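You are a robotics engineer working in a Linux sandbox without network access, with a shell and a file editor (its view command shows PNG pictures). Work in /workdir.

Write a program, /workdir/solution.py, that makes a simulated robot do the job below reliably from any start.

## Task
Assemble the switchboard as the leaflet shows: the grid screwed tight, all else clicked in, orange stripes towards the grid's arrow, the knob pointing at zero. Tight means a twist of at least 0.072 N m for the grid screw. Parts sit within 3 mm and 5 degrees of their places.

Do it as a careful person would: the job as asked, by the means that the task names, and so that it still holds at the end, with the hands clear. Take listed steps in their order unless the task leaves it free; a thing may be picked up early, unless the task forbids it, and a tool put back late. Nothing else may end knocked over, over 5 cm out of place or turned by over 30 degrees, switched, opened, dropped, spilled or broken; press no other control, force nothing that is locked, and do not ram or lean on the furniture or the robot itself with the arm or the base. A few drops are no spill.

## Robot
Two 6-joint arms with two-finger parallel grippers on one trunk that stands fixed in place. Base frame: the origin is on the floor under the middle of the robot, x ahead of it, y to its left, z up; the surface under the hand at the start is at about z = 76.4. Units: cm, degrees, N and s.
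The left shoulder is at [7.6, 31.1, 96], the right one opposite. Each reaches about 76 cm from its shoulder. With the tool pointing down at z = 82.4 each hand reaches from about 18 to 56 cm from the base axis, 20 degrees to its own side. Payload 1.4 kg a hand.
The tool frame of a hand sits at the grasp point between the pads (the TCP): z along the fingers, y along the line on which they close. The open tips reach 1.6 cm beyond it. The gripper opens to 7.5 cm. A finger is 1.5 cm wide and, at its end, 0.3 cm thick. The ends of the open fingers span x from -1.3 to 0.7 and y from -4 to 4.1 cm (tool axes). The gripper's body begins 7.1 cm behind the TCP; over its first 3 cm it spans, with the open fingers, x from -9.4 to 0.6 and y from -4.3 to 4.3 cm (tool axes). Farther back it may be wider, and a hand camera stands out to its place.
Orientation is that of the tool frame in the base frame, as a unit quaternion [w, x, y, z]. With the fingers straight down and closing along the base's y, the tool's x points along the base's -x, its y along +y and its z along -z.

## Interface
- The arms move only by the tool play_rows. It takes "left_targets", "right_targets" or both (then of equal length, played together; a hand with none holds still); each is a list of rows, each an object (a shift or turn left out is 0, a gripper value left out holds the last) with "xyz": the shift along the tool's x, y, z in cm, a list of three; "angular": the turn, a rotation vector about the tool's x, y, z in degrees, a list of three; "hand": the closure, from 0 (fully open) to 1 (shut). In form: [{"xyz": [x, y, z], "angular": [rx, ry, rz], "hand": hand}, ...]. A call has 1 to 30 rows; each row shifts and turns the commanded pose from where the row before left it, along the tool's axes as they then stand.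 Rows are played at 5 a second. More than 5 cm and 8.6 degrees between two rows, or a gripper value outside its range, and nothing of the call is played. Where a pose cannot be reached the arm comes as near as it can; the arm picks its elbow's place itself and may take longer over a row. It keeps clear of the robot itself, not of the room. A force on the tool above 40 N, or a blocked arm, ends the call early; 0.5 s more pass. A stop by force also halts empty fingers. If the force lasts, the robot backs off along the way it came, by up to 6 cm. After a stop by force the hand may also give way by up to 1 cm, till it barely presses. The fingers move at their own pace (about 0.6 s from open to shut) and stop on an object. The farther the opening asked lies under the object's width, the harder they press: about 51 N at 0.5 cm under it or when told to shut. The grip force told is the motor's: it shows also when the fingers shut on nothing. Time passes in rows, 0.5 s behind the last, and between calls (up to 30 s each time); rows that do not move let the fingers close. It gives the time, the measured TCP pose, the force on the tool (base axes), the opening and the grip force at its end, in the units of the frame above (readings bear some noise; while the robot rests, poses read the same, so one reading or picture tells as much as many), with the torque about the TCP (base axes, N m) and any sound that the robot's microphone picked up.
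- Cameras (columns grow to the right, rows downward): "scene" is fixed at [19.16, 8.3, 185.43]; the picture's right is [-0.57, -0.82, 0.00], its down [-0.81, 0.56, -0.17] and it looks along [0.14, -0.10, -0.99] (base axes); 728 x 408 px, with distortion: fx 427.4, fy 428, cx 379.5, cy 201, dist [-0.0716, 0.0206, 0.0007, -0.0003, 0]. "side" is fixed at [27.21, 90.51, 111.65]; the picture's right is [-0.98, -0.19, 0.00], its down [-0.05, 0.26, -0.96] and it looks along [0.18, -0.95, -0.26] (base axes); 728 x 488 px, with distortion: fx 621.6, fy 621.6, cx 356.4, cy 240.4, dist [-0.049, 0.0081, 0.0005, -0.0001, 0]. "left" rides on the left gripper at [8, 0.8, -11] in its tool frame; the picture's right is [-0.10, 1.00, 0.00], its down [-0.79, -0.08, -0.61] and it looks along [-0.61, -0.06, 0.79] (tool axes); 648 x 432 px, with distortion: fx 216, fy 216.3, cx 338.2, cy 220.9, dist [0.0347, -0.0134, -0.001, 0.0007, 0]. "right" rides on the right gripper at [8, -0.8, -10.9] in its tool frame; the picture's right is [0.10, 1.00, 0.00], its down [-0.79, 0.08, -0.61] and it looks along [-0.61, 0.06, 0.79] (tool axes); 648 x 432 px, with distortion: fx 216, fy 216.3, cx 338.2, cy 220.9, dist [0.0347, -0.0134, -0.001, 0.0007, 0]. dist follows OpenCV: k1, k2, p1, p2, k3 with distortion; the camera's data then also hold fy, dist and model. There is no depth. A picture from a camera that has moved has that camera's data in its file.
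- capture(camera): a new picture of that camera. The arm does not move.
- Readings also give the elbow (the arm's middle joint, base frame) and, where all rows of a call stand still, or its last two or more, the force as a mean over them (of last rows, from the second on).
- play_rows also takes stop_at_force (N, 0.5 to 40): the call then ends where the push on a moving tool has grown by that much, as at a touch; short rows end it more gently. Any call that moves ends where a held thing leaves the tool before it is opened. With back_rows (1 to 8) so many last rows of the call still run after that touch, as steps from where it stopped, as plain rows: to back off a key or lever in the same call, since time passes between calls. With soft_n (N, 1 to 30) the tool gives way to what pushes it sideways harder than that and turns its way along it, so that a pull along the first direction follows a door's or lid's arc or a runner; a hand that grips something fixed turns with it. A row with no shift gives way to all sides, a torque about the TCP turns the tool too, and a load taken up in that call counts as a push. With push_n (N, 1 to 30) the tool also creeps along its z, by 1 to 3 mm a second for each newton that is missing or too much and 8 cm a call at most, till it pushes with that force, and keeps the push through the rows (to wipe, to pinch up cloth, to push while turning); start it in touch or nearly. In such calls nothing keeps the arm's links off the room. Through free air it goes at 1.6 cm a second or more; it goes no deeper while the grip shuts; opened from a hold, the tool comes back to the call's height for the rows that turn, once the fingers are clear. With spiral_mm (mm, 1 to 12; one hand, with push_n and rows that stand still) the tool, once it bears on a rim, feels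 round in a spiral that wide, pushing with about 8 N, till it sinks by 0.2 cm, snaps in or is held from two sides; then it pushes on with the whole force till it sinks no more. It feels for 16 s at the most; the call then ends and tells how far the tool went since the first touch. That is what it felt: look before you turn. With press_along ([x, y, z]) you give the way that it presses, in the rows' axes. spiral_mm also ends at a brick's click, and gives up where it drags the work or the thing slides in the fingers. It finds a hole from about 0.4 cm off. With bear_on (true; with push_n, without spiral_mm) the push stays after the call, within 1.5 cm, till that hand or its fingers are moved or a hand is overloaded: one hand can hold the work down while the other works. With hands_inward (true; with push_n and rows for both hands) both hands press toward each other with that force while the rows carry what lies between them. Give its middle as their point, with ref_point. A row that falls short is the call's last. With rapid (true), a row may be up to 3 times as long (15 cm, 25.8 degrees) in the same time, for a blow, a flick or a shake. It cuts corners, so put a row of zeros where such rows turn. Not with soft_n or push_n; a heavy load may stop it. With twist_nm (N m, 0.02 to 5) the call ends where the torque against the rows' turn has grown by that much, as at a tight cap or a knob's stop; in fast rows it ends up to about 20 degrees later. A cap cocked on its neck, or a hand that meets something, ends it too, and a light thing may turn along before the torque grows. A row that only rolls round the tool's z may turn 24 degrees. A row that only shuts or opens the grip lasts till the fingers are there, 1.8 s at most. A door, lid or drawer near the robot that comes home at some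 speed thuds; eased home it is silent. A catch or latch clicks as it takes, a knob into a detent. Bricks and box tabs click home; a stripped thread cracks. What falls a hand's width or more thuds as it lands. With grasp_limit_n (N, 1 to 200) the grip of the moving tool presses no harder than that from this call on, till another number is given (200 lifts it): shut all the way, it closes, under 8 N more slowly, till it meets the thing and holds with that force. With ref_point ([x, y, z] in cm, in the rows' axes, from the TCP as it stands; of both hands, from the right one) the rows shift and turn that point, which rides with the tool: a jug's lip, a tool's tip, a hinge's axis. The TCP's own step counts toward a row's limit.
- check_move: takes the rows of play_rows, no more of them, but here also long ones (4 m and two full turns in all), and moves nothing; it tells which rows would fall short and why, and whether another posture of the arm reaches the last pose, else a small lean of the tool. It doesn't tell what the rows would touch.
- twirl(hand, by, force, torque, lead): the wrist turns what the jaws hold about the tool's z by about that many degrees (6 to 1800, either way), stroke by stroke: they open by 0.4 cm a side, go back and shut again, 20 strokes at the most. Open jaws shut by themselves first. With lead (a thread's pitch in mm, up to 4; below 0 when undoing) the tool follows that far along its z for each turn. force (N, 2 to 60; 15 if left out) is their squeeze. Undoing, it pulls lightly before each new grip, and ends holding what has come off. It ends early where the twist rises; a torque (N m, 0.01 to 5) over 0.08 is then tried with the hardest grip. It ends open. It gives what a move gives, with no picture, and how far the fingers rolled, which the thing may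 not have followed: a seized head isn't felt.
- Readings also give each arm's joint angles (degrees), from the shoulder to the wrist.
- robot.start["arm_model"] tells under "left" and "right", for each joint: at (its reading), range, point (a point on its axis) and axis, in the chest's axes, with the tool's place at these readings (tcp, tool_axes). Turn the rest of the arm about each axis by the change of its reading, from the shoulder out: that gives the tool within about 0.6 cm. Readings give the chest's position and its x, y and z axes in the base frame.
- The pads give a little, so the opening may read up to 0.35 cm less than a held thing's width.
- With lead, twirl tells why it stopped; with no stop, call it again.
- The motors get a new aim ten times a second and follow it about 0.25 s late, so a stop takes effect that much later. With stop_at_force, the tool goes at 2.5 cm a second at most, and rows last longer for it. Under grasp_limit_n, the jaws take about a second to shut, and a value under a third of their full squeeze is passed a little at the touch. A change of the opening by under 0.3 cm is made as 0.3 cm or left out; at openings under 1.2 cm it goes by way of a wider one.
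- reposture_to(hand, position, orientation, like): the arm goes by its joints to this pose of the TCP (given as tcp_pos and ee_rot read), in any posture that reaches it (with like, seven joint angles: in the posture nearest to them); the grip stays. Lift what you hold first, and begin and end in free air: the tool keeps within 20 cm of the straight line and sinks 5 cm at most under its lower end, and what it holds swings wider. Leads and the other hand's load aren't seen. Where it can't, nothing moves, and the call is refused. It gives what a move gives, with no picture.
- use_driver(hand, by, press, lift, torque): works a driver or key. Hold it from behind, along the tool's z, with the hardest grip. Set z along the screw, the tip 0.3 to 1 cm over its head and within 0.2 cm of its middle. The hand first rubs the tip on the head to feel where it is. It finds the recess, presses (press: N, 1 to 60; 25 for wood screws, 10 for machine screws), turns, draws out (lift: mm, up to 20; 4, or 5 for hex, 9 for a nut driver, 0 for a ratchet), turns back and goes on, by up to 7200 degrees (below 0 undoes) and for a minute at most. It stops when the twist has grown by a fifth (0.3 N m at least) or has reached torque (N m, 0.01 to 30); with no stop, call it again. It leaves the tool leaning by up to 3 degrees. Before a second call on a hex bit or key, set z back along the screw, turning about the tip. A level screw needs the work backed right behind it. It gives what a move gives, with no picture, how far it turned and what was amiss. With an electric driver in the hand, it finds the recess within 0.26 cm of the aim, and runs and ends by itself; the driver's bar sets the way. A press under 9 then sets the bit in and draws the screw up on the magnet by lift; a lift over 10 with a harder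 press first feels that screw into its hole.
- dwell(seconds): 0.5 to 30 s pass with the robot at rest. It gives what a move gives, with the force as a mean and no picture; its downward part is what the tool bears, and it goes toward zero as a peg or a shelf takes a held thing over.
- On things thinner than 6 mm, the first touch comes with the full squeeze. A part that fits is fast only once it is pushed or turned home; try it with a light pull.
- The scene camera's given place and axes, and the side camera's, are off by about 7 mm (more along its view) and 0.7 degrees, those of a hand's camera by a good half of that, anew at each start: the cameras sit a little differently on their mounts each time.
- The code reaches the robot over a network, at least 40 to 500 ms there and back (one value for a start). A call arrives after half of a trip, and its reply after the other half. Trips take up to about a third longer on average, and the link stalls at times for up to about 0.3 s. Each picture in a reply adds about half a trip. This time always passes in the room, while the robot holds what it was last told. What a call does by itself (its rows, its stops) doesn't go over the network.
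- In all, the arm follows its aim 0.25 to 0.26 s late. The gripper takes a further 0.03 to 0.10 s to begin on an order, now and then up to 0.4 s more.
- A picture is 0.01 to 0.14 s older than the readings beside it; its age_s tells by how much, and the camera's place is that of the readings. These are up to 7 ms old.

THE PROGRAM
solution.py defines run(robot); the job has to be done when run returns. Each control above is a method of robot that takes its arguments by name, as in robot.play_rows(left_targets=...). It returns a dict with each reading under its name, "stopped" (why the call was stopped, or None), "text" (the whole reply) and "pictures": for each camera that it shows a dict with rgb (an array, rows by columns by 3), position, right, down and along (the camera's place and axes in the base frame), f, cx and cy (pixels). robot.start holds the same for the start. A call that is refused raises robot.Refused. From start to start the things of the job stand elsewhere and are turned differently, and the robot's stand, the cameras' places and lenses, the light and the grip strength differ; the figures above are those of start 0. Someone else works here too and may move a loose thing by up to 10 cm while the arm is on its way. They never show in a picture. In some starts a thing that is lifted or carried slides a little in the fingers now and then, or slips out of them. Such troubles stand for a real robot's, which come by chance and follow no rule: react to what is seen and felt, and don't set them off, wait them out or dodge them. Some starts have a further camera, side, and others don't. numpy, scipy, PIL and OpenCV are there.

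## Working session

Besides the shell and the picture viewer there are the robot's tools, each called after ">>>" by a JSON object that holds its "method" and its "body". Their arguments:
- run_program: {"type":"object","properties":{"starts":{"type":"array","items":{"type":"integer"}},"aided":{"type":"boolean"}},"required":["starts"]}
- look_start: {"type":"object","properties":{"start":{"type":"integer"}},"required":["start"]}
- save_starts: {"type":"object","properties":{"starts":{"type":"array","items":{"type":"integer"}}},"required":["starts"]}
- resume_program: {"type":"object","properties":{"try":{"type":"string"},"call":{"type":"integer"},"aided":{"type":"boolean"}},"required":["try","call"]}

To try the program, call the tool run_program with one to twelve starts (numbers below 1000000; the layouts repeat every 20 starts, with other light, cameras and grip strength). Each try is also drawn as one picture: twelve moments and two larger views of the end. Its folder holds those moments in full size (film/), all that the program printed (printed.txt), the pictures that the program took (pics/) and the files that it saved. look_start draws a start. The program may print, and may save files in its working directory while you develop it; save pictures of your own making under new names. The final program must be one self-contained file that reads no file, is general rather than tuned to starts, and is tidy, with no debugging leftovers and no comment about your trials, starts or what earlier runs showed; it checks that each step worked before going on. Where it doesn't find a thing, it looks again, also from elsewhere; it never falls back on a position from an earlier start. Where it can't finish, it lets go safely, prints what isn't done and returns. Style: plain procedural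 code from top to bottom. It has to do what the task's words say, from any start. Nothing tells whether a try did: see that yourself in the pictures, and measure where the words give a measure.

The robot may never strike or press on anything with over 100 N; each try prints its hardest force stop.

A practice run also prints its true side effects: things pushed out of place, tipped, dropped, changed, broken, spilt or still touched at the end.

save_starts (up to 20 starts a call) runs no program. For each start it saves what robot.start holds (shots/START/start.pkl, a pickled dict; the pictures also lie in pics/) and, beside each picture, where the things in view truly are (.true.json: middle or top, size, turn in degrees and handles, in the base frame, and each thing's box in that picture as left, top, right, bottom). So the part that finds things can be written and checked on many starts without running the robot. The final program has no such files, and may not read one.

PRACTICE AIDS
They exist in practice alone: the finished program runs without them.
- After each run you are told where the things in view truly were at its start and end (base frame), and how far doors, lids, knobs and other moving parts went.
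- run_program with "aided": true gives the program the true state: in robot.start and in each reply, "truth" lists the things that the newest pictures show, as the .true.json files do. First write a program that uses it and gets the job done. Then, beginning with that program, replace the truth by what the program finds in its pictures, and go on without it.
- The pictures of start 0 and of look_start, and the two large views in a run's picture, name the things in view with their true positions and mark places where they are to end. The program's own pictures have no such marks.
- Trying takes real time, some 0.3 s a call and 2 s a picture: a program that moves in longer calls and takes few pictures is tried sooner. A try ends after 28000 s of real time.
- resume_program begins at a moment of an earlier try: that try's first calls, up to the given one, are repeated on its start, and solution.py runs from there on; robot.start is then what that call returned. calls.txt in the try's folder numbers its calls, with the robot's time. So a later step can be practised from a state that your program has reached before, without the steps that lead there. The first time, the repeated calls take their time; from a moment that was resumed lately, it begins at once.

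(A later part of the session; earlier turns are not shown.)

>>> {"method": "run_program", "body": {"starts": [41,46,47,49,50,51,52,53,55,56,58,59], "aided": true}}

```text
start 41: the program ran to its end; ended at 1485 s after 846 calls; force stops 0; side effects: none; picture: runs/049_start41/film.png
truly, at the start (base frame, cm): surface box middle [39.5, 7.0, 79.1], turned -90.0 degrees; module grid middle [53.0, 31.5, 78.8], turned -90.0 degrees; grid screw middle [63.3, 3.8, 76.7], turned 156.0 degrees; grid screw middle [58.5, -2.2, 78.1], turned -90.0 degrees; rocker switch module middle [38.0, 22.0, 79.0], turned -90.0 degrees; rocker switch module middle [38.0, 27.8, 79.0], turned -90.0 degrees; rocker switch module middle [38.0, 33.6, 79.0], turned -90.0 degrees; rocker switch module middle [38.0, 39.4, 79.0], turned -90.0 degrees; red indicator module middle [39.6, -28.4, 78.5], turned -123.0 degrees; black fuse module middle [26.7, -20.5, 78.2], turned -180.0 degrees; three-pin module middle [24.6, -12.2, 77.8], turned 7.0 degrees; fan regulator module middle [41.2, -22.0, 79.1], turned -90.0 degrees; regulator knob middle [41.0, -10.5, 78.1], turned -90.0 degrees; face plate middle [53.5, -18.5, 78.7], turned -90.0 degrees; switchboard kit board middle [45.0, 7.0, 77.2], turned -90.0 degrees; cross screwdriver middle [52.5, 7.0, 78.8], turned -90.0 degrees
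truly, at the end (base frame, cm): surface box middle [39.6, 8.3, 79.1], turned -85.0 degrees; module grid middle [39.7, 8.4, 81.1], turned -85.0 degrees; grid screw middle [40.3, 0.5, 80.5], turned -42.0 degrees; grid screw middle [39.0, 16.1, 80.5], turned -69.0 degrees; rocker switch module middle [43.2, 13.9, 81.2], turned -85.0 degrees; rocker switch module middle [43.4, 11.3, 81.2], turned -85.0 degrees; rocker switch module middle [43.6, 8.7, 81.2], turned -85.0 degrees; rocker switch module middle [43.9, 6.1, 81.2], turned -85.0 degrees; red indicator module middle [44.1, 3.5, 81.1], turned 95.0 degrees; black fuse module middle [35.8, 8.0, 81.2], turned 95.0 degrees; three-pin module middle [35.5, 11.9, 80.9], turned -86.0 degrees; fan regulator module middle [36.2, 4.2, 81.4], turned -85.0 degrees; regulator knob middle [36.2, 4.2, 83.2], turned -86.0 degrees; face plate middle [39.7, 8.4, 81.8], turned -85.0 degrees; yellow t-shirt middle [32.7, -57.7, 77.5], its own corners (two of the hem, then the upper outer ends) [[43.6, -55.0, 77.7], [43.5, -62.5, 77.2], [35.6, -64.4, 77.3], [35.6, -51.4, 77.5]], the middle of its top edge [43.8, -57.3, 77.3], 29% lying open; right tool box catch middle [58.8, -57.7, 89.6], turned to 0.0 degrees (shut 0.0, open 100.0)
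truly, parts that move: right tool box catch turns from 0 (shut) to 100 (open) degrees: 0 at the start, 0 to 0 on the way, 0 at the end

start 46: the program ran to its end; ended at 1362 s after 823 calls; force stops 0; side effects: none; picture: runs/049_start46/film.png
truly, at the start (base frame, cm): surface box middle [39.5, 2.0, 79.1], turned -90.0 degrees; module grid middle [53.0, 26.5, 78.8], turned -90.0 degrees; grid screw middle [62.8, -2.3, 76.7], turned -117.0 degrees; grid screw middle [63.1, -5.7, 77.2], turned -33.0 degrees; rocker switch module middle [38.0, 17.0, 79.0], turned -90.0 degrees; rocker switch module middle [38.0, 22.8, 79.0], turned -90.0 degrees; rocker switch module middle [38.0, 28.6, 79.0], turned -90.0 degrees; rocker switch module middle [38.0, 34.4, 79.0], turned -90.0 degrees; red indicator module middle [26.0, -27.2, 78.1], turned 170.0 degrees; black fuse module middle [24.0, -14.4, 77.6], turned -113.0 degrees; three-pin module middle [33.5, -27.0, 78.7], turned -90.0 degrees; fan regulator module middle [40.3, -29.1, 79.1], turned 69.0 degrees; regulator knob middle [36.6, -12.5, 78.1], turned 26.0 degrees; face plate middle [53.5, -23.5, 78.7], turned -90.0 degrees; switchboard kit board middle [45.0, 2.0, 77.2], turned -90.0 degrees; cross screwdriver middle [52.5, 1.9, 78.8], turned -90.0 degrees
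truly, at the end (base frame, cm): surface box middle [38.7, 2.8, 79.1], turned -88.0 degrees; module grid middle [38.6, 2.8, 81.1], turned -88.0 degrees; grid screw middle [39.0, -5.0, 80.5], turned 127.0 degrees; grid screw middle [38.5, 10.6, 80.5], turned -106.0 degrees; rocker switch module middle [42.4, 8.2, 81.2], turned -88.0 degrees; rocker switch module middle [42.5, 5.6, 81.2], turned -88.0 degrees; rocker switch module middle [42.5, 3.0, 81.3], turned -88.0 degrees; rocker switch module middle [42.6, 0.4, 81.2], turned -88.0 degrees; red indicator module middle [42.7, -2.2, 81.0], turned 91.0 degrees; black fuse module middle [34.7, 2.7, 81.2], turned 92.0 degrees; three-pin module middle [34.6, 6.6, 80.9], turned -88.0 degrees; fan regulator module middle [34.9, -1.2, 81.4], turned -88.0 degrees; regulator knob middle [34.9, -1.2, 83.2], turned -89.0 degrees; face plate middle [38.6, 2.8, 81.8], turned -88.0 degrees; yellow t-shirt middle [32.6, -62.8, 77.5], its own corners (two of the hem, then the upper outer ends) [[43.6, -60.0, 77.7], [43.5, -67.5, 77.2], [35.6, -69.4, 77.3], [35.6, -56.4, 77.5]], the middle of its top edge [43.8, -62.3, 77.3], 29% lying open; right tool box catch middle [58.8, -62.7, 89.6], turned to 0.0 degrees (shut 0.0, open 100.0)
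truly, parts that move: right tool box catch turns from 0 (shut) to 100 (open) degrees: 0 at the start, 0 to 0 on the way, 0 at the end

start 47: the program ran to its end; ended at 1687 s after 832 calls; force stops 0; side effects: none; picture: runs/049_start47/film.png
truly, at the start (base frame, cm): surface box middle [39.5, 7.0, 79.1], turned -90.0 degrees; module grid middle [53.0, 31.5, 78.8], turned -90.0 degrees; grid screw middle [58.5, 2.2, 78.1], turned -90.0 degrees; grid screw middle [58.5, -2.2, 78.1], turned -90.0 degrees; rocker switch module middle [38.0, 22.0, 79.0], turned -90.0 degrees; rocker switch module middle [38.0, 27.8, 79.0], turned -90.0 degrees; rocker switch module middle [38.0, 33.6, 79.0], turned -90.0 degrees; rocker switch module middle [38.0, 39.4, 79.0], turned -90.0 degrees; red indicator module middle [25.9, -22.6, 78.1], turned 180.0 degrees; black fuse module middle [26.1, -8.4, 78.1], turned -164.0 degrees; three-pin module middle [40.7, -27.9, 78.7], turned -64.0 degrees; fan regulator module middle [35.7, -9.4, 79.1], turned 154.0 degrees; regulator knob middle [31.1, -15.7, 78.1], turned 168.0 degrees; face plate middle [53.5, -18.5, 78.7], turned -90.0 degrees; switchboard kit board middle [45.0, 7.0, 77.2], turned -90.0 degrees; cross screwdriver middle [52.5, 6.9, 78.8], turned -90.0 degrees
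truly, at the end (base frame, cm): surface box middle [38.8, 7.6, 79.1], turned -86.0 degrees; module grid middle [38.7, 7.7, 81.1], turned -86.0 degrees; grid screw middle [38.2, 15.4, 80.5], turned -139.0 degrees; grid screw middle [39.3, -0.2, 80.5], turned -51.0 degrees; rocker switch module middle [42.3, 13.1, 81.2], turned -86.0 degrees; rocker switch module middle [42.5, 10.5, 81.2], turned -86.0 degrees; rocker switch module middle [42.7, 7.9, 81.2], turned -86.0 degrees; rocker switch module middle [42.9, 5.3, 81.2], turned -86.0 degrees; red indicator module middle [43.1, 2.7, 81.1], turned 94.0 degrees; black fuse module middle [34.9, 7.4, 81.2], turned 94.0 degrees; three-pin module middle [34.6, 11.3, 80.9], turned -86.0 degrees; fan regulator module middle [35.1, 3.5, 81.4], turned -86.0 degrees; regulator knob middle [35.1, 3.5, 83.2], turned -86.0 degrees; face plate middle [38.7, 7.7, 81.8], turned -86.0 degrees; yellow t-shirt middle [32.6, -57.8, 77.5], its own corners (two of the hem, then the upper outer ends) [[43.6, -55.0, 77.7], [43.5, -62.5, 77.2], [35.6, -64.4, 77.3], [35.6, -51.4, 77.5]], the middle of its top edge [43.8, -57.3, 77.3], 29% lying open; right tool box catch middle [58.8, -57.7, 89.6], turned to 0.0 degrees (shut 0.0, open 100.0)
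truly, parts that move: right tool box catch turns from 0 (shut) to 100 (open) degrees: 0 at the start, 0 to 0 on the way, 0 at the end

start 49: the program ran to its end; ended at 1854 s after 898 calls; force stops 0; side effects: none; picture: runs/049_start49/film.png
truly, at the start (base frame, cm): surface box middle [44.5, 2.0, 79.1], turned -90.0 degrees; module grid middle [58.0, 26.5, 78.8], turned -90.0 degrees; grid screw middle [67.3, -4.6, 77.2], turned -45.0 degrees; grid screw middle [63.5, -7.2, 78.1], turned -90.0 degrees; rocker switch module middle [43.0, 17.0, 79.0], turned -90.0 degrees; rocker switch module middle [43.0, 22.8, 79.0], turned -90.0 degrees; rocker switch module middle [43.0, 28.6, 79.0], turned -90.0 degrees; rocker switch module middle [43.0, 34.4, 79.0], turned -90.0 degrees; red indicator module middle [37.1, -23.6, 78.5], turned 84.0 degrees; black fuse module middle [31.2, -29.7, 78.2], turned -180.0 degrees; three-pin module middle [30.0, -20.2, 77.8], turned -80.0 degrees; fan regulator module middle [45.6, -24.6, 79.1], turned 81.0 degrees; regulator knob middle [39.8, -13.9, 78.1], turned -154.0 degrees; face plate middle [58.5, -23.5, 78.7], turned -90.0 degrees; switchboard kit board middle [50.0, 2.0, 77.2], turned -90.0 degrees; cross screwdriver middle [57.5, 1.9, 78.8], turned -90.0 degrees
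truly, at the end (base frame, cm): surface box middle [45.5, 2.5, 79.1], turned -87.0 degrees; module grid middle [45.5, 2.5, 81.1], turned -88.0 degrees; grid screw middle [45.8, -5.3, 80.5], turned 77.0 degrees; grid screw middle [45.1, 10.3, 80.5], turned -50.0 degrees; rocker switch module middle [49.2, 7.8, 81.2], turned -88.0 degrees; rocker switch module middle [49.3, 5.2, 81.2], turned -87.0 degrees; rocker switch module middle [49.4, 2.6, 81.2], turned -88.0 degrees; rocker switch module middle [49.6, 0.0, 81.2], turned -88.0 degrees; red indicator module middle [49.7, -2.6, 81.2], turned -88.0 degrees; black fuse module middle [41.7, 2.3, 81.2], turned -87.0 degrees; three-pin module middle [41.5, 6.2, 80.9], turned -88.0 degrees; fan regulator module middle [41.8, -1.6, 81.4], turned -87.0 degrees; regulator knob middle [41.8, -1.6, 83.2], turned -87.0 degrees; face plate middle [45.5, 2.5, 81.8], turned -87.0 degrees; yellow t-shirt middle [37.6, -62.8, 77.5], its own corners (two of the hem, then the upper outer ends) [[48.6, -60.0, 77.7], [48.5, -67.5, 77.2], [40.6, -69.4, 77.3], [40.6, -56.4, 77.5]], the middle of its top edge [48.8, -62.3, 77.3], 29% lying open
truly, parts that move: right tool box catch turns from 0 (shut) to 100 (open) degrees: 0 at the start, 0 to 0 on the way, 0 at the end

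start 50: the program ran to its end; ended at 1720 s after 1007 calls; force stops 3, the hardest at 44 N; side effects: none; picture: runs/049_start50/film.png
truly, at the start (base frame, cm): surface box middle [39.5, -13.0, 79.1], turned -90.0 degrees; module grid middle [53.0, 11.5, 78.8], turned -90.0 degrees; grid screw middle [63.7, -19.5, 77.1], turned -1.0 degrees; rocker switch module middle [38.0, 2.0, 79.0], turned -90.0 degrees; rocker switch module middle [38.0, 7.8, 79.0], turned -90.0 degrees; rocker switch module middle [38.0, 13.6, 79.0], turned -90.0 degrees; rocker switch module middle [38.0, 19.4, 79.0], turned -90.0 degrees; red indicator module middle [29.8, -26.9, 78.5], turned 171.0 degrees; black fuse module middle [29.4, -35.1, 78.5], turned -56.0 degrees; three-pin module middle [32.6, -43.9, 78.7], turned -104.0 degrees; fan regulator module middle [41.2, -45.8, 79.1], turned -74.0 degrees; regulator knob middle [41.0, -30.5, 78.1], turned -90.0 degrees; face plate middle [53.5, -38.5, 78.7], turned -90.0 degrees; switchboard kit board middle [45.0, -13.0, 77.2], turned -90.0 degrees; cross screwdriver middle [52.5, -13.1, 78.8], turned -90.0 degrees
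truly, at the end (base frame, cm): surface box middle [39.6, -12.7, 79.1], turned -88.0 degrees; module grid middle [39.6, -12.7, 81.1], turned -87.0 degrees; grid screw middle [40.0, -20.5, 80.5], turned 97.0 degrees; grid screw middle [39.3, -4.9, 80.5], turned 19.0 degrees; rocker switch module middle [43.3, -7.3, 81.2], turned -87.0 degrees; rocker switch module middle [43.4, -9.9, 81.2], turned -87.0 degrees; rocker switch module middle [43.6, -12.5, 81.2], turned -87.0 degrees; rocker switch module middle [43.7, -15.1, 81.2], turned -87.0 degrees; red indicator module middle [31.0, -26.2, 78.5], turned 166.0 degrees; black fuse module middle [29.5, -35.1, 78.5], turned -56.0 degrees; three-pin module middle [35.5, -8.9, 80.9], turned -87.0 degrees; fan regulator module middle [35.9, -16.7, 81.4], turned -87.0 degrees; regulator knob middle [35.9, -16.7, 83.2], turned -88.0 degrees; face plate middle [53.5, -38.5, 78.7], turned -90.0 degrees; switchboard kit board middle [45.0, -13.0, 77.2], turned -90.0 degrees; cross screwdriver middle [52.5, -13.0, 78.8], turned -89.0 degrees

start 51: the program ran to its end; ended at 1645 s after 816 calls; force stops 0; side effects: none; picture: runs/049_start51/film.png
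truly, at the start (base frame, cm): surface box middle [34.5, 7.0, 79.1], turned -90.0 degrees; module grid middle [48.0, 31.5, 78.8], turned -90.0 degrees; grid screw middle [53.5, 2.2, 78.1], turned -90.0 degrees; grid screw middle [55.9, 0.8, 77.6], turned 121.0 degrees; rocker switch module middle [33.0, 22.0, 79.0], turned -90.0 degrees; rocker switch module middle [33.0, 27.8, 79.0], turned -90.0 degrees; rocker switch module middle [33.0, 33.6, 79.0], turned -90.0 degrees; rocker switch module middle [33.0, 39.4, 79.0], turned -90.0 degrees; red indicator module middle [21.7, -27.6, 78.2], turned 180.0 degrees; black fuse module middle [32.7, -28.8, 78.5], turned 108.0 degrees; three-pin module middle [23.9, -14.6, 78.7], turned -9.0 degrees; fan regulator module middle [36.2, -22.0, 79.1], turned -90.0 degrees; regulator knob middle [33.2, -12.3, 78.1], turned -70.0 degrees; face plate middle [48.5, -18.5, 78.7], turned -90.0 degrees; switchboard kit board middle [40.0, 7.0, 77.2], turned -90.0 degrees; cross screwdriver middle [47.5, 6.9, 78.8], turned -90.0 degrees
truly, at the end (base frame, cm): surface box middle [34.1, 7.8, 79.1], turned -95.0 degrees; module grid middle [34.0, 7.9, 81.1], turned -95.0 degrees; grid screw middle [33.4, 0.0, 80.5], turned 95.0 degrees; grid screw middle [34.7, 15.6, 80.5], turned 134.0 degrees; rocker switch module middle [38.4, 12.7, 81.2], turned -95.0 degrees; rocker switch module middle [38.2, 10.1, 81.2], turned -95.0 degrees; rocker switch module middle [37.9, 7.6, 81.2], turned -95.0 degrees; rocker switch module middle [37.7, 5.0, 81.2], turned -95.0 degrees; red indicator module middle [37.5, 2.4, 81.1], turned -95.0 degrees; black fuse module middle [30.2, 8.2, 81.2], turned -95.0 degrees; three-pin module middle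 [30.5, 12.1, 80.9], turned -95.0 degrees; fan regulator module middle [29.8, 4.3, 81.4], turned -95.0 degrees; regulator knob middle [29.8, 4.3, 83.2], turned -95.0 degrees; face plate middle [34.0, 7.9, 81.8], turned -95.0 degrees; yellow t-shirt middle [27.6, -57.8, 77.5], its own corners (two of the hem, then the upper outer ends) [[38.6, -55.0, 77.7], [38.5, -62.5, 77.2], [30.6, -64.4, 77.3], [30.6, -51.4, 77.5]], the middle of its top edge [38.8, -57.3, 77.3], 29% lying open; right tool box catch middle [53.8, -57.7, 89.6], turned to 0.0 degrees (shut 0.0, open 100.0)
truly, parts that move: right tool box catch turns from 0 (shut) to 100 (open) degrees: 0 at the start, 0 to 0 on the way, 0 at the end

start 52: the program ran to its end; ended at 1469 s after 893 calls; force stops 0; side effects: none; picture: runs/049_start52/film.png
truly, at the start (base frame, cm): surface box middle [39.8, -4.6, 79.1], turned -90.0 degrees; module grid middle [53.3, 19.9, 78.8], turned -90.0 degrees; grid screw middle [61.5, -6.1, 77.7], turned 161.0 degrees; grid screw middle [58.8, -13.8, 78.1], turned -90.0 degrees; rocker switch module middle [38.3, 10.4, 79.0], turned -90.0 degrees; rocker switch module middle [38.3, 16.2, 79.0], turned -90.0 degrees; rocker switch module middle [38.3, 22.0, 79.0], turned -90.0 degrees; rocker switch module middle [38.4, 27.8, 79.0], turned -90.0 degrees; red indicator module middle [24.8, -25.5, 77.6], turned 77.0 degrees; black fuse module middle [24.3, -38.8, 77.6], turned -152.0 degrees; three-pin module middle [33.6, -35.7, 78.7], turned 40.0 degrees; fan regulator module middle [36.0, -25.7, 79.1], turned 134.0 degrees; regulator knob middle [42.5, -24.7, 78.1], turned 25.0 degrees; face plate middle [53.7, -30.1, 78.7], turned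 -90.0 degrees; switchboard kit board middle [45.3, -4.6, 77.2], turned -90.0 degrees; cross screwdriver middle [52.8, -4.7, 78.8], turned -90.0 degrees
truly, at the end (base frame, cm): surface box middle [40.6, -4.5, 79.1], turned -88.0 degrees; module grid middle [40.5, -4.5, 81.1], turned -88.0 degrees; grid screw middle [40.9, -12.3, 80.5], turned 96.0 degrees; grid screw middle [40.3, 3.3, 80.5], turned -82.0 degrees; rocker switch module middle [44.2, 0.8, 81.2], turned -88.0 degrees; rocker switch module middle [44.2, -1.8, 81.3], turned -88.0 degrees; rocker switch module middle [44.4, -4.4, 81.2], turned -88.0 degrees; rocker switch module middle [44.5, -6.9, 81.2], turned -88.0 degrees; red indicator module middle [44.6, -9.5, 81.2], turned -88.0 degrees; black fuse module middle [36.6, -4.7, 81.2], turned 92.0 degrees; three-pin module middle [36.4, -0.8, 80.9], turned -87.0 degrees; fan regulator module middle [36.8, -8.6, 81.4], turned -88.0 degrees; regulator knob middle [36.8, -8.6, 83.2], turned -87.0 degrees; face plate middle [40.5, -4.5, 81.8], turned -88.0 degrees; yellow t-shirt middle [32.6, -72.8, 77.5], its own corners (two of the hem, then the upper outer ends) [[43.6, -70.0, 77.7], [43.5, -77.5, 77.2], [35.6, -79.4, 77.3], [35.5, -66.4, 77.5]], the middle of its top edge [43.8, -72.3, 77.3], 29% lying open; switchboard kit board middle [45.3, -4.6, 77.2], turned -90.0 degrees

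start 53: the program ran to its end; ended at 1843 s after 936 calls; force stops 0; side effects: none; picture: runs/049_start53/film.png
truly, at the start (base frame, cm): surface box middle [44.5, 2.0, 79.1], turned -90.0 degrees; module grid middle [58.0, 26.5, 78.8], turned -90.0 degrees; grid screw middle [63.5, -2.8, 78.1], turned -90.0 degrees; grid screw middle [63.5, -7.2, 78.1], turned -90.0 degrees; rocker switch module middle [43.0, 17.0, 79.0], turned -90.0 degrees; rocker switch module middle [43.0, 22.8, 79.0], turned -90.0 degrees; rocker switch module middle [43.0, 28.6, 79.0], turned -90.0 degrees; rocker switch module middle [43.0, 34.4, 79.0], turned -90.0 degrees; red indicator module middle [37.1, -12.5, 78.5], turned 130.0 degrees; black fuse module middle [34.6, -19.3, 78.5], turned -11.0 degrees; three-pin module middle [31.5, -30.1, 78.4], turned -9.0 degrees; fan regulator module middle [40.8, -24.6, 79.1], turned -94.0 degrees; regulator knob middle [44.4, -17.7, 78.1], turned -76.0 degrees; face plate middle [58.5, -23.5, 78.7], turned -90.0 degrees; switchboard kit board middle [50.0, 2.0, 77.2], turned -90.0 degrees; cross screwdriver middle [57.5, 1.9, 78.8], turned -90.0 degrees
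truly, at the end (base frame, cm): surface box middle [44.7, 3.7, 79.1], turned -85.0 degrees; module grid middle [44.6, 3.8, 81.1], turned -85.0 degrees; grid screw middle [45.3, -4.1, 80.5], turned -80.0 degrees; grid screw middle [44.0, 11.5, 80.5], turned -81.0 degrees; rocker switch module middle [48.1, 9.3, 81.2], turned -85.0 degrees; rocker switch module middle [48.3, 6.7, 81.2], turned -85.0 degrees; rocker switch module middle [48.5, 4.1, 81.3], turned -85.0 degrees; rocker switch module middle [48.8, 1.5, 81.2], turned -85.0 degrees; red indicator module middle [49.0, -1.1, 81.1], turned 95.0 degrees; black fuse module middle [40.8, 3.5, 81.1], turned 95.0 degrees; three-pin module middle [40.4, 7.3, 80.9], turned -85.0 degrees; fan regulator module middle [41.1, -0.4, 81.4], turned -85.0 degrees; regulator knob middle [41.1, -0.4, 83.2], turned -85.0 degrees; face plate middle [44.6, 3.8, 81.8], turned -85.0 degrees; yellow t-shirt middle [37.6, -62.8, 77.5], its own corners (two of the hem, then the upper outer ends) [[48.6, -60.0, 77.7], [48.5, -67.5, 77.2], [40.6, -69.4, 77.3], [40.6, -56.4, 77.5]], the middle of its top edge [48.8, -62.3, 77.3], 29% lying open
truly, parts that move: right tool box catch turns from 0 (shut) to 100 (open) degrees: 0 at the start, 0 to 0 on the way, 0 at the end

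start 55: the program ran to its end; ended at 1759 s after 915 calls; force stops 0; side effects: none; picture: runs/049_start55/film.png
truly, at the start (base frame, cm): surface box middle [49.5, -13.0, 79.1], turned -90.0 degrees; module grid middle [63.0, 11.5, 78.8], turned -90.0 degrees; grid screw middle [71.7, -17.4, 77.6], turned 55.0 degrees; grid screw middle [67.9, -26.4, 77.6], turned -89.0 degrees; rocker switch module middle [48.0, 2.0, 79.0], turned -90.0 degrees; rocker switch module middle [48.0, 7.8, 79.0], turned -90.0 degrees; rocker switch module middle [48.0, 13.6, 79.0], turned -90.0 degrees; rocker switch module middle [48.0, 19.4, 79.0], turned -90.0 degrees; red indicator module middle [38.7, -43.7, 78.5], turned 179.0 degrees; black fuse module middle [49.9, -37.2, 78.5], turned 76.0 degrees; three-pin module middle [34.8, -33.0, 77.8], turned 2.0 degrees; fan regulator module middle [50.6, -45.1, 79.1], turned 78.0 degrees; regulator knob middle [51.2, -28.4, 78.1], turned -115.0 degrees; face plate middle [63.5, -38.5, 78.7], turned -90.0 degrees; switchboard kit board middle [55.0, -13.0, 77.2], turned -90.0 degrees; cross screwdriver middle [62.5, -13.0, 78.8], turned -90.0 degrees
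truly, at the end (base frame, cm): surface box middle [49.3, -12.9, 79.1], turned -88.0 degrees; module grid middle [49.3, -12.9, 81.1], turned -89.0 degrees; grid screw middle [49.5, -20.7, 80.5], turned -120.0 degrees; grid screw middle [49.1, -5.1, 80.5], turned -59.0 degrees; rocker switch module middle [53.1, -7.6, 81.2], turned -89.0 degrees; rocker switch module middle [53.1, -10.2, 81.2], turned -89.0 degrees; rocker switch module middle [53.2, -12.8, 81.2], turned -89.0 degrees; rocker switch module middle [53.3, -15.4, 81.3], turned -89.0 degrees; red indicator module middle [53.3, -18.0, 81.1], turned 92.0 degrees; black fuse module middle [45.4, -12.9, 81.1], turned 91.0 degrees; three-pin module middle [45.3, -9.1, 80.9], turned -88.0 degrees; fan regulator module middle [45.5, -16.9, 81.4], turned -89.0 degrees; regulator knob middle [45.5, -16.9, 83.2], turned -88.0 degrees; face plate middle [49.3, -12.9, 81.8], turned -88.0 degrees; switchboard kit board middle [55.0, -13.0, 77.2], turned -90.0 degrees

start 56: the program ran to its end; ended at 1807 s after 989 calls; force stops 0; side effects: none; picture: runs/049_start56/film.png
truly, at the start (base frame, cm): surface box middle [33.0, -11.7, 79.1], turned -87.0 degrees; module grid middle [45.1, 13.5, 78.8], turned -87.0 degrees; grid screw middle [55.8, -21.6, 77.6], turned 64.0 degrees; grid screw middle [52.2, -24.1, 77.6], turned -132.0 degrees; rocker switch module middle [30.6, 3.2, 79.0], turned -87.0 degrees; rocker switch module middle [30.3, 8.9, 79.0], turned -87.0 degrees; rocker switch module middle [30.0, 14.7, 79.0], turned -87.0 degrees; rocker switch module middle [29.7, 20.5, 79.0], turned -87.0 degrees; red indicator module middle [20.7, -32.5, 78.1], turned -158.0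 degrees; black fuse module middle [31.1, -28.0, 78.5], turned -1.0 degrees; three-pin module middle [24.1, -42.8, 78.7], turned 54.0 degrees; fan regulator module middle [36.3, -40.6, 79.1], turned -87.0 degrees; regulator knob middle [35.0, -33.8, 78.1], turned 3.0 degrees; face plate middle [48.4, -36.4, 78.7], turned -87.0 degrees; switchboard kit board middle [38.5, -11.4, 77.2], turned -87.0 degrees; cross screwdriver middle [46.0, -11.0, 78.8], turned -86.0 degrees
truly, at the end (base frame, cm): surface box middle [32.5, -12.7, 79.1], turned -83.0 degrees; module grid middle [32.4, -12.7, 81.1], turned -83.0 degrees; grid screw middle [31.5, -5.0, 80.5], turned 20.0 degrees; grid screw middle [33.4, -20.4, 80.5], turned 87.0 degrees; rocker switch module middle [35.6, -7.0, 81.2], turned -82.0 degrees; rocker switch module middle [35.9, -9.6, 81.2], turned -82.0 degrees; rocker switch module middle [36.3, -12.2, 81.2], turned -83.0 degrees; rocker switch module middle [36.6, -14.8, 81.2], turned -83.0 degrees; red indicator module middle [37.0, -17.4, 81.1], turned -82.0 degrees; black fuse module middle [28.6, -13.2, 81.2], turned 97.0 degrees; three-pin module middle [28.0, -9.3, 80.9], turned -82.0 degrees; fan regulator module middle [29.0, -17.1, 81.4], turned -82.0 degrees; regulator knob middle [29.0, -17.1, 83.2], turned -82.0 degrees; face plate middle [32.4, -12.7, 81.8], turned -83.0 degrees; switchboard kit board middle [38.5, -11.4, 77.2], turned -87.0 degrees; cross screwdriver middle [46.0, -11.0, 78.8], turned -86.0 degrees

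start 58: the program ran to its end; ended at 1861 s after 924 calls; force stops 0; side effects: none; picture: runs/049_start58/film.png
truly, at the start (base frame, cm): surface box middle [34.5, -8.0, 79.1], turned -90.0 degrees; module grid middle [48.0, 16.5, 78.8], turned -90.0 degrees; grid screw middle [53.5, -12.8, 78.1], turned -90.0 degrees; grid screw middle [53.5, -17.2, 78.1], turned -90.0 degrees; rocker switch module middle [33.0, 7.0, 79.0], turned -90.0 degrees; rocker switch module middle [33.0, 12.8, 79.0], turned -90.0 degrees; rocker switch module middle [33.0, 18.6, 79.0], turned -90.0 degrees; rocker switch module middle [33.0, 24.4, 79.0], turned -90.0 degrees; red indicator module middle [24.5, -43.3, 78.5], turned -179.0 degrees; black fuse module middle [33.5, -29.7, 78.5], turned -90.0 degrees; three-pin module middle [21.3, -32.3, 78.3], turned 174.0 degrees; fan regulator module middle [28.9, -24.1, 79.1], turned 0.0 degrees; regulator knob middle [34.4, -22.3, 78.1], turned 78.0 degrees; face plate middle [48.5, -33.5, 78.7], turned -90.0 degrees; switchboard kit board middle [40.0, -8.0, 77.2], turned -90.0 degrees; cross screwdriver middle [47.5, -8.0, 78.8], turned -90.0 degrees
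truly, at the end (base frame, cm): surface box middle [35.6, -8.8, 79.1], turned -97.0 degrees; module grid middle [35.5, -8.8, 81.1], turned -97.0 degrees; grid screw middle [34.6, -16.6, 80.5], turned -135.0 degrees; grid screw middle [36.6, -1.1, 80.5], turned -93.0 degrees; rocker switch module middle [40.1, -4.1, 81.2], turned -97.0 degrees; rocker switch module middle [39.7, -6.7, 81.3], turned -97.0 degrees; rocker switch module middle [39.4, -9.3, 81.2], turned -97.0 degrees; rocker switch module middle [39.1, -11.9, 81.2], turned -97.0 degrees; red indicator module middle [38.7, -14.4, 81.0], turned -97.0 degrees; black fuse module middle [31.7, -8.3, 81.1], turned 83.0 degrees; three-pin module middle [21.0, -32.3, 78.3], turned 179.0 degrees; fan regulator module middle [31.2, -12.2, 81.4], turned -98.0 degrees; regulator knob middle [31.2, -12.2, 83.2], turned -98.0 degrees; face plate middle [35.5, -8.8, 81.8], turned -97.0 degrees; switchboard kit board middle [40.0, -8.0, 77.2], turned -90.0 degrees; yellow t-shirt middle [27.7, -72.7, 77.5], its own corners (two of the hem, then the upper outer ends) [[38.6, -70.0, 77.7], [38.5, -77.5, 77.2], [30.6, -79.4, 77.3], [30.6, -66.4, 77.5]], the middle of its top edge [38.8, -72.3, 77.3], 29% lying open

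start 59: the program ran to its end; ended at 1404 s after 803 calls; force stops 0; side effects: none; picture: runs/049_start59/film.png
truly, at the start (base frame, cm): surface box middle [33.2, 7.7, 79.1], turned -88.0 degrees; module grid middle [46.0, 32.6, 78.8], turned -88.0 degrees; grid screw middle [57.7, -1.9, 76.7], turned -49.0 degrees; rocker switch module middle [31.3, 22.7, 79.0], turned -88.0 degrees; rocker switch module middle [31.1, 28.5, 79.0], turned -88.0 degrees; rocker switch module middle [31.0, 34.3, 79.0], turned -88.0 degrees; rocker switch module middle [30.8, 40.1, 79.0], turned -88.0 degrees; red indicator module middle [19.1, -22.4, 77.9], turned 172.0 degrees; black fuse module middle [34.8, -18.4, 78.5], turned 40.0 degrees; three-pin module middle [30.8, -28.3, 78.7], turned -16.0 degrees; fan regulator module middle [34.6, -10.4, 79.1], turned 24.0 degrees; regulator knob middle [26.5, -6.5, 78.1], turned 44.0 degrees; face plate middle [47.9, -17.4, 78.7], turned -88.0 degrees; switchboard kit board middle [38.7, 7.9, 77.2], turned -88.0 degrees; cross screwdriver middle [46.2, 8.0, 78.8], turned -88.0 degrees; switchboard leaflet middle [71.4, 14.9, 89.7], turned -84.0 degrees
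truly, at the end (base frame, cm): surface box middle [32.3, 7.7, 79.1], turned -89.0 degrees; module grid middle [32.2, 7.8, 81.1], turned -89.0 degrees; grid screw middle [32.5, -0.1, 80.5], turned 2.0 degrees; rocker switch module middle [36.1, 13.0, 81.2], turned -89.0 degrees; rocker switch module middle [36.1, 10.4, 81.2], turned -89.0 degrees; rocker switch module middle [36.2, 7.8, 81.2], turned -89.0 degrees; rocker switch module middle [36.2, 5.3, 81.2], turned -88.0 degrees; red indicator module middle [19.1, -22.4, 77.9], turned 172.0 degrees; black fuse module middle [28.4, 7.7, 81.1], turned -89.0 degrees; three-pin module middle [28.2, 11.6, 80.9], turned -89.0 degrees; fan regulator module middle [28.4, 3.8, 81.4], turned -89.0 degrees; regulator knob middle [28.4, 3.8, 83.2], turned -88.0 degrees; face plate middle [32.2, 7.8, 81.8], turned -89.0 degrees; yellow t-shirt middle [27.6, -57.8, 77.5], its own corners (two of the hem, then the upper outer ends) [[38.6, -55.0, 77.7], [38.5, -62.5, 77.2], [30.6, -64.4, 77.3], [30.6, -51.4, 77.5]], the middle of its top edge [38.8, -57.3, 77.3], 29% lying open; right tool box catch middle [53.8, -57.7, 89.6], turned to 0.0 degrees (shut 0.0, open 100.0); switchboard kit board middle [38.7, 7.9, 77.2], turned -88.0 degrees
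truly, parts that move: right tool box catch turns from 0 (shut) to 100 (open) degrees: 0 at the start, 0 to 0 on the way, 0 at the end
```

```bash
cd /workdir; for d in runs/049_*; do echo $d $(grep -E "take False|NONE|FIT \w+ -> False|TIGHTEN -> False|put_home False|Error|left the tool|AUDIT|Not done|limit at|TIME UP" $d/log.txt | sed -E 's/^ *[0-9]+ (c[0-9]+) +/\1 /; s/ +/ /g; s/said.*left the tool/LEFT/; s/said.*limit at ([0-9]+).*/STOP \1/; s/take False w ([0-9.]+).*/MISS \1/; s/put_home False.*/put False/; s/.*plan NONE/NONE/' | uniq | tr '\n' '|') $(tail -1 $d/log.txt | cut -c1-6); done
```

```text
runs/049_start41 c151 MISS 2.4|c845 AUDIT knob [0.16 0.11 0.05] yaw -1.0 tilt 0 rocker [0.17 0.06 0. ] yaw 0.0 tilt 1 rocker [0.19 0.03 0. ] yaw 0.0 tilt 1 indicator [0.16 0.03 0.05] yaw 0.0 tilt 1 fuse [0.09 0.03 0.1 ] yaw 0.0 tilt 2 regulator [0.16 0.11 0. ] yaw 0.0 tilt 0| 1485
runs/049_start46 c822 AUDIT fuse [-0.1 0.04 0.1 ] yaw 0.0 tilt 2| 1362
runs/049_start47 c831 AUDIT indicator [0.05 0.01 0.05] yaw 0.0 tilt 2 fuse [-0. 0.07 0.1 ] yaw 0.0 tilt 2| 1687
runs/049_start49 c536 put False|c897 AUDIT indicator [ 0.03 -0.11 0.15] yaw -1.0 tilt 2| 1854
runs/049_start50 c641 STOP 40|c641 MISS 6.2|c650 MISS 6.2|c660 MISS 6.2|c670 MISS 6.2|c680 MISS 6.2|c707 STOP 40|c712 STOP 44|c727 MISS 5.84|c727 FIT fuse -> False cpu 167|c740 MISS 6.2|c751 MISS 6.2|c760 MISS 6.2|c769 MISS 6.2|c778 MISS 6.2|c789 MISS 6.2|c789 FIT indicator -> False cpu 190|c875 MISS 4.32|c890 MISS 4.32|c945 MISS 3.04|c956 MISS 2.96|c967 MISS 2.96|c978 MISS 2.96|c989 MISS 3.04|c1000 MISS 3.04|c1000 FIT plate -> False cpu 260|c1004 AUDIT plate [ 12.99 -26.27 -3.1 ] yaw -2.0 tilt 0 indicator [-12.97 -7.99 -2.55] yaw 74.0 tilt 90 fuse [ -6.98 -22.03 -2.6 ] yaw 32.0 tilt 90| 1720
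runs/049_start51 c99 MISS 2.38|c815 AUDIT| 1645
runs/049_start52 c566 put False|c892 AUDIT rocker [-0.21 -0.03 0.1 ] yaw 0.0 tilt 2 indicator [-0.08 0.06 0.15] yaw 0.0 tilt 1 fuse [-0.1 -0.06 0.1 ] yaw 0.0 tilt 2 socket [-0.17 -0.06 0. ] yaw 1.0 tilt 0| 1469
runs/049_start53 c935 AUDIT indicator [-0.03 0.04 0.05] yaw 0.0 tilt 2| 1843
runs/049_start55 c86 put False|c135 MISS 2.4|c914 AUDIT rocker [ 0.01 -0.04 0.1 ] yaw -1.0 tilt 2| 1759
runs/049_start56 c514 put False|c528 MISS 6.21|c626 put False|c988 AUDIT indicator [-0.01 -0.01 0.05] yaw 1.0 tilt 2| 1807
runs/049_start58 c88 put False|c516 put False|c756 MISS 6.19|c763 MISS 6.19|c770 MISS 6.19|c777 MISS 6.19|c784 MISS 6.19|c791 MISS 6.19|c791 FIT socket -> False cpu 162|c802 LEFT|c802 MISS 0.0|c923 AUDIT rocker [-0.05 -0.05 0. ] yaw 0.0 tilt 2 socket [ -7.73 -29. -2.6 ] yaw -84.0 tilt 13| 1861
runs/049_start59 c597 MISS 6.19|c604 MISS 6.19|c611 MISS 6.19|c620 MISS 6.19|c629 MISS 6.19|c636 MISS 5.51|c636 FIT indicator -> False cpu 131|c802 AUDIT scr? indicator [-17.62 -24.67 -3.15] yaw 81.0 tilt 180| 1404
```

```bash
cd /workdir; ls; cat solution.py; ls runs | tail -20; wc -l dev/src/*.py
```

```text
dev
final.py
fn
lg
odd
pics
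runs
scr
sec
shots
solution.py
src
start0
tab.py
tab2.py
v
import sys; sys.path.insert(0,'/workdir/dev')
from live import *
def run(robot): full(robot)
048_start169
048_start170
048_start172
048_start175
048_start176
048_start179
048_start186
048_start195
049_start41
049_start46
049_start47
049_start49
049_start50
049_start51
049_start52
049_start53
049_start55
049_start56
049_start58
049_start59wc: 'dev/src/*.py': No such file or directory
```

```bash
cd /workdir; L=60 ./sec 049 50 fuse | cut -c1-260 | head -120
```

```text
c633 FIT fuse
c637 inspect True fuse[30.1, -35.0, 78.7] yaw 39 tilt 83 TRUE d[0.25 -0.07 -0.14] yaw 35 tilt 90
c637 plan left stage cost 5.4 tilt 53 hold 30 w4.6 open 6.2 pad [0.1 1.08] lean 0 away [0. 0. 3.5] rest [34.61 6. 77.28] 0
c639 said: left hand out of reach, approached as far as the arm can: row 25 (row 25: the arm would meet the other arm; short by 1.6 cm and 0.0 degrees)
c640 said: left hand out of reach, approached as far as the arm can: row 9 (row 9: the arm would meet the other arm; short by 1.7 cm and 0.0 degrees)
c641 said: stopped in row 8 (left hand): the force on the tool passed its limit at 40 N (the readings are from after the stop)
c641 travel FAILED left
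c641 take False w 6.2 g 0.0 moved [0. 0. 0. 0. 0. 0.] TRUE d[0.25 -0.07 -0.14] yaw 35 tilt 90
c646 inspect True fuse[30.1, -35.0, 78.6] yaw 39 tilt 83 TRUE d[0.23 -0.09 -0.07] yaw 35 tilt 90
c646 plan left stage cost 5.5 tilt 53 hold 30 w4.6 open 6.2 pad [0.1 1.08] lean 0 away [0. 0. 3.5] rest [34.61 6. 77.28] 0
c648 said: left hand out of reach, approached as far as the arm can: row 25 (row 25: the arm would meet the other arm; short by 1.7 cm and 0.0 degrees)
c649 said: left hand out of reach, approached as far as the arm can: row 9 (row 9: the arm would meet the other arm; short by 1.7 cm and 0.0 degrees)
c650 travel FAILED left
c650 take False w 6.2 g 0.0 moved [0. 0. 0. 0. 0. 0.] TRUE d[0.23 -0.09 -0.07] yaw 32 tilt 90
c654 afresh indicator [0.49 0.39 -0. 0.02 -0. -6.16] 85/0.71
c656 inspect True fuse[30.1, -35.0, 78.6] yaw 38 tilt 84 TRUE d[0.22 -0.08 -0.06] yaw 35 tilt 90
c656 plan left stage cost 6.0 tilt 54 hold 30 w4.6 open 6.2 pad [0.1 1.08] lean 0 away [0. 0. 3.5] rest [34.61 6. 77.28] 0
c658 said: left hand out of reach, approached as far as the arm can: row 25 (row 25: the arm would meet the other arm; short by 1.6 cm and 0.0 degrees)
c660 said: left hand out of reach, approached as far as the arm can: row 2 (row 2: the arm would meet the other arm; short by 1.7 cm and 0.0 degrees)
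c660 travel FAILED left
c660 take False w 6.2 g 0.2 moved [0. 0. 0. 0. 0. 0.] TRUE d[0.22 -0.08 -0.06] yaw 35 tilt 90
c661 said: left hand out of reach, approached as far as the arm can: row 1 (row 1: the arm would meet the other arm; short by 2.4 cm and 0.0 degrees)
c666 inspect True fuse[30.1, -35.0, 78.6] yaw 39 tilt 83 TRUE d[0.24 -0.08 -0.06] yaw 35 tilt 90
c666 plan left stage cost 6.5 tilt 53 hold 30 w4.6 open 6.2 pad [-0.3 1.08] lean 0 away [0. 0. 3.5] rest [34.61 6. 77.28] 0
c668 said: left hand out of reach, approached as far as the arm can: row 24 (row 24: the arm would meet the other arm; short by 0.3 cm and 0.0 degrees)
c670 said: left hand out of reach, approached as far as the arm can: row 2 (row 2: the arm would meet the other arm; short by 1.2 cm and 0.0 degrees)
c670 travel FAILED left
c670 take False w 6.2 g 0.1 moved [0. 0. 0. 0. 0. 0.] TRUE d[0.24 -0.08 -0.06] yaw 35 tilt 90
c671 said: left hand out of reach, approached as far as the arm can: row 1 (row 1: the arm would meet the other arm; short by 2.2 cm and 0.0 degrees)
c674 afresh indicator [0.67 0.33 -0.01 0.01 -0. -4.09] 77/0.83
c676 inspect True fuse[30.1, -35.0, 78.6] yaw 39 tilt 83 TRUE d[0.23 -0.09 -0.07] yaw 35 tilt 90
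c676 plan left stage cost 5.9 tilt 53 hold 30 w4.6 open 6.2 pad [-0.3 1.08] lean 0 away [0. 0. 3.5] rest [34.61 6. 77.28] 0
c678 said: left hand out of reach, approached as far as the arm can: row 24 (row 24: the arm would meet the other arm; short by 1.5 cm and 0.0 degrees)
c680 said: left hand out of reach, approached as far as the arm can: row 2 (row 2: the arm would meet the other arm; short by 1.9 cm and 0.0 degrees)
c680 travel FAILED left
c680 take False w 6.2 g 0.1 moved [0. 0. 0. 0. 0. 0.] TRUE d[0.23 -0.09 -0.07] yaw 35 tilt 90
c681 said: left hand out of reach, approached as far as the arm can: row 1 (row 1: the arm would meet the other arm; short by 2.3 cm and 0.0 degrees)
c682 said: left hand out of reach, approached as far as the arm can: row 1 (row 1: the arm would meet the other arm; short by 2.4 cm and 0.0 degrees)
c683 said: left hand out of reach, approached as far as the arm can: row 1 (row 1: the arm would meet the other arm; short by 2.2 cm and 0.0 degrees)
c683 travel FAILED left
c684 said: right hand out of reach, approached as far as the arm can: row 1 (row 1: the arm would meet the other arm; short by 1.4 cm and 7.0 degrees)
c685 said: right hand out of reach, approached as far as the arm can: row 1 (row 1: the arm would meet the other arm; short by 1.4 cm and 8.0 degrees)
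c686 said: right hand out of reach, approached as far as the arm can: row 1 (row 1: the arm would meet the other arm; short by 1.3 cm and 8.0 degrees)
c686 travel FAILED right
c687 . p133 r boa:253/0.0 box:188/0.0 gri:191/0.0 roc:46/0.0 roc:43/0.0 roc:55/0.0 roc:42/0.0 ind:92/0.0 MISSED board box grid rocker rocker rocker rocker indicator 
c688 said: right hand out of reach, approached as far as the arm can: row 6 (row 6: the arm would meet the other arm; short by 1.3 cm and 3.0 degrees)
c689 said: right hand out of reach, approached as far as the arm can: row 1 (row 1: the arm would meet the other arm; short by 3.4 cm and 2.0 degrees)
c690 said: right hand out of reach, approached as far as the arm can: row 1 (row 1: the arm would meet the other arm; short by 3.5 cm and 2.0 degrees)
c690 travel FAILED right
c691 . p134 r ind:79/0.0 MISSED indicator 
c691 inspect False fuse[30.1, -35.0, 78.6] yaw 39 tilt 83 TRUE d[0.24 -0.13 -0.04] yaw 35 tilt 90
c691 seek fuse
c695 . p136 r box:76/0.0 gri:118/0.0 roc:31/0.0 ind:77/0.0 MISSED box grid rocker indicator 
c695 seek -> True
c695 fuse[73.2, -54.7, 78.2] yaw -102 tilt 170 TRUE d[-42.84 19.56 0.41] yaw 35 tilt 90
c696 said: right hand out of reach, approached as far as the arm can: row 11 (row 11: the arm would meet the other arm; short by 3.0 cm and 8.0 degrees)
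c697 said: right hand out of reach, approached as far as the arm can: row 1 (row 1: the arm would meet the other arm; short by 2.9 cm and 8.0 degrees)
c698 said: right hand out of reach, approached as far as the arm can: row 1 (row 1: the arm would meet the other arm; short by 3.0 cm and 8.0 degrees)
c698 travel FAILED right
c700 said: right hand out of reach, approached as far as the arm can: row 1 (row 1: the arm would meet the other arm; short by 2.7 cm and 8.0 degrees)
```

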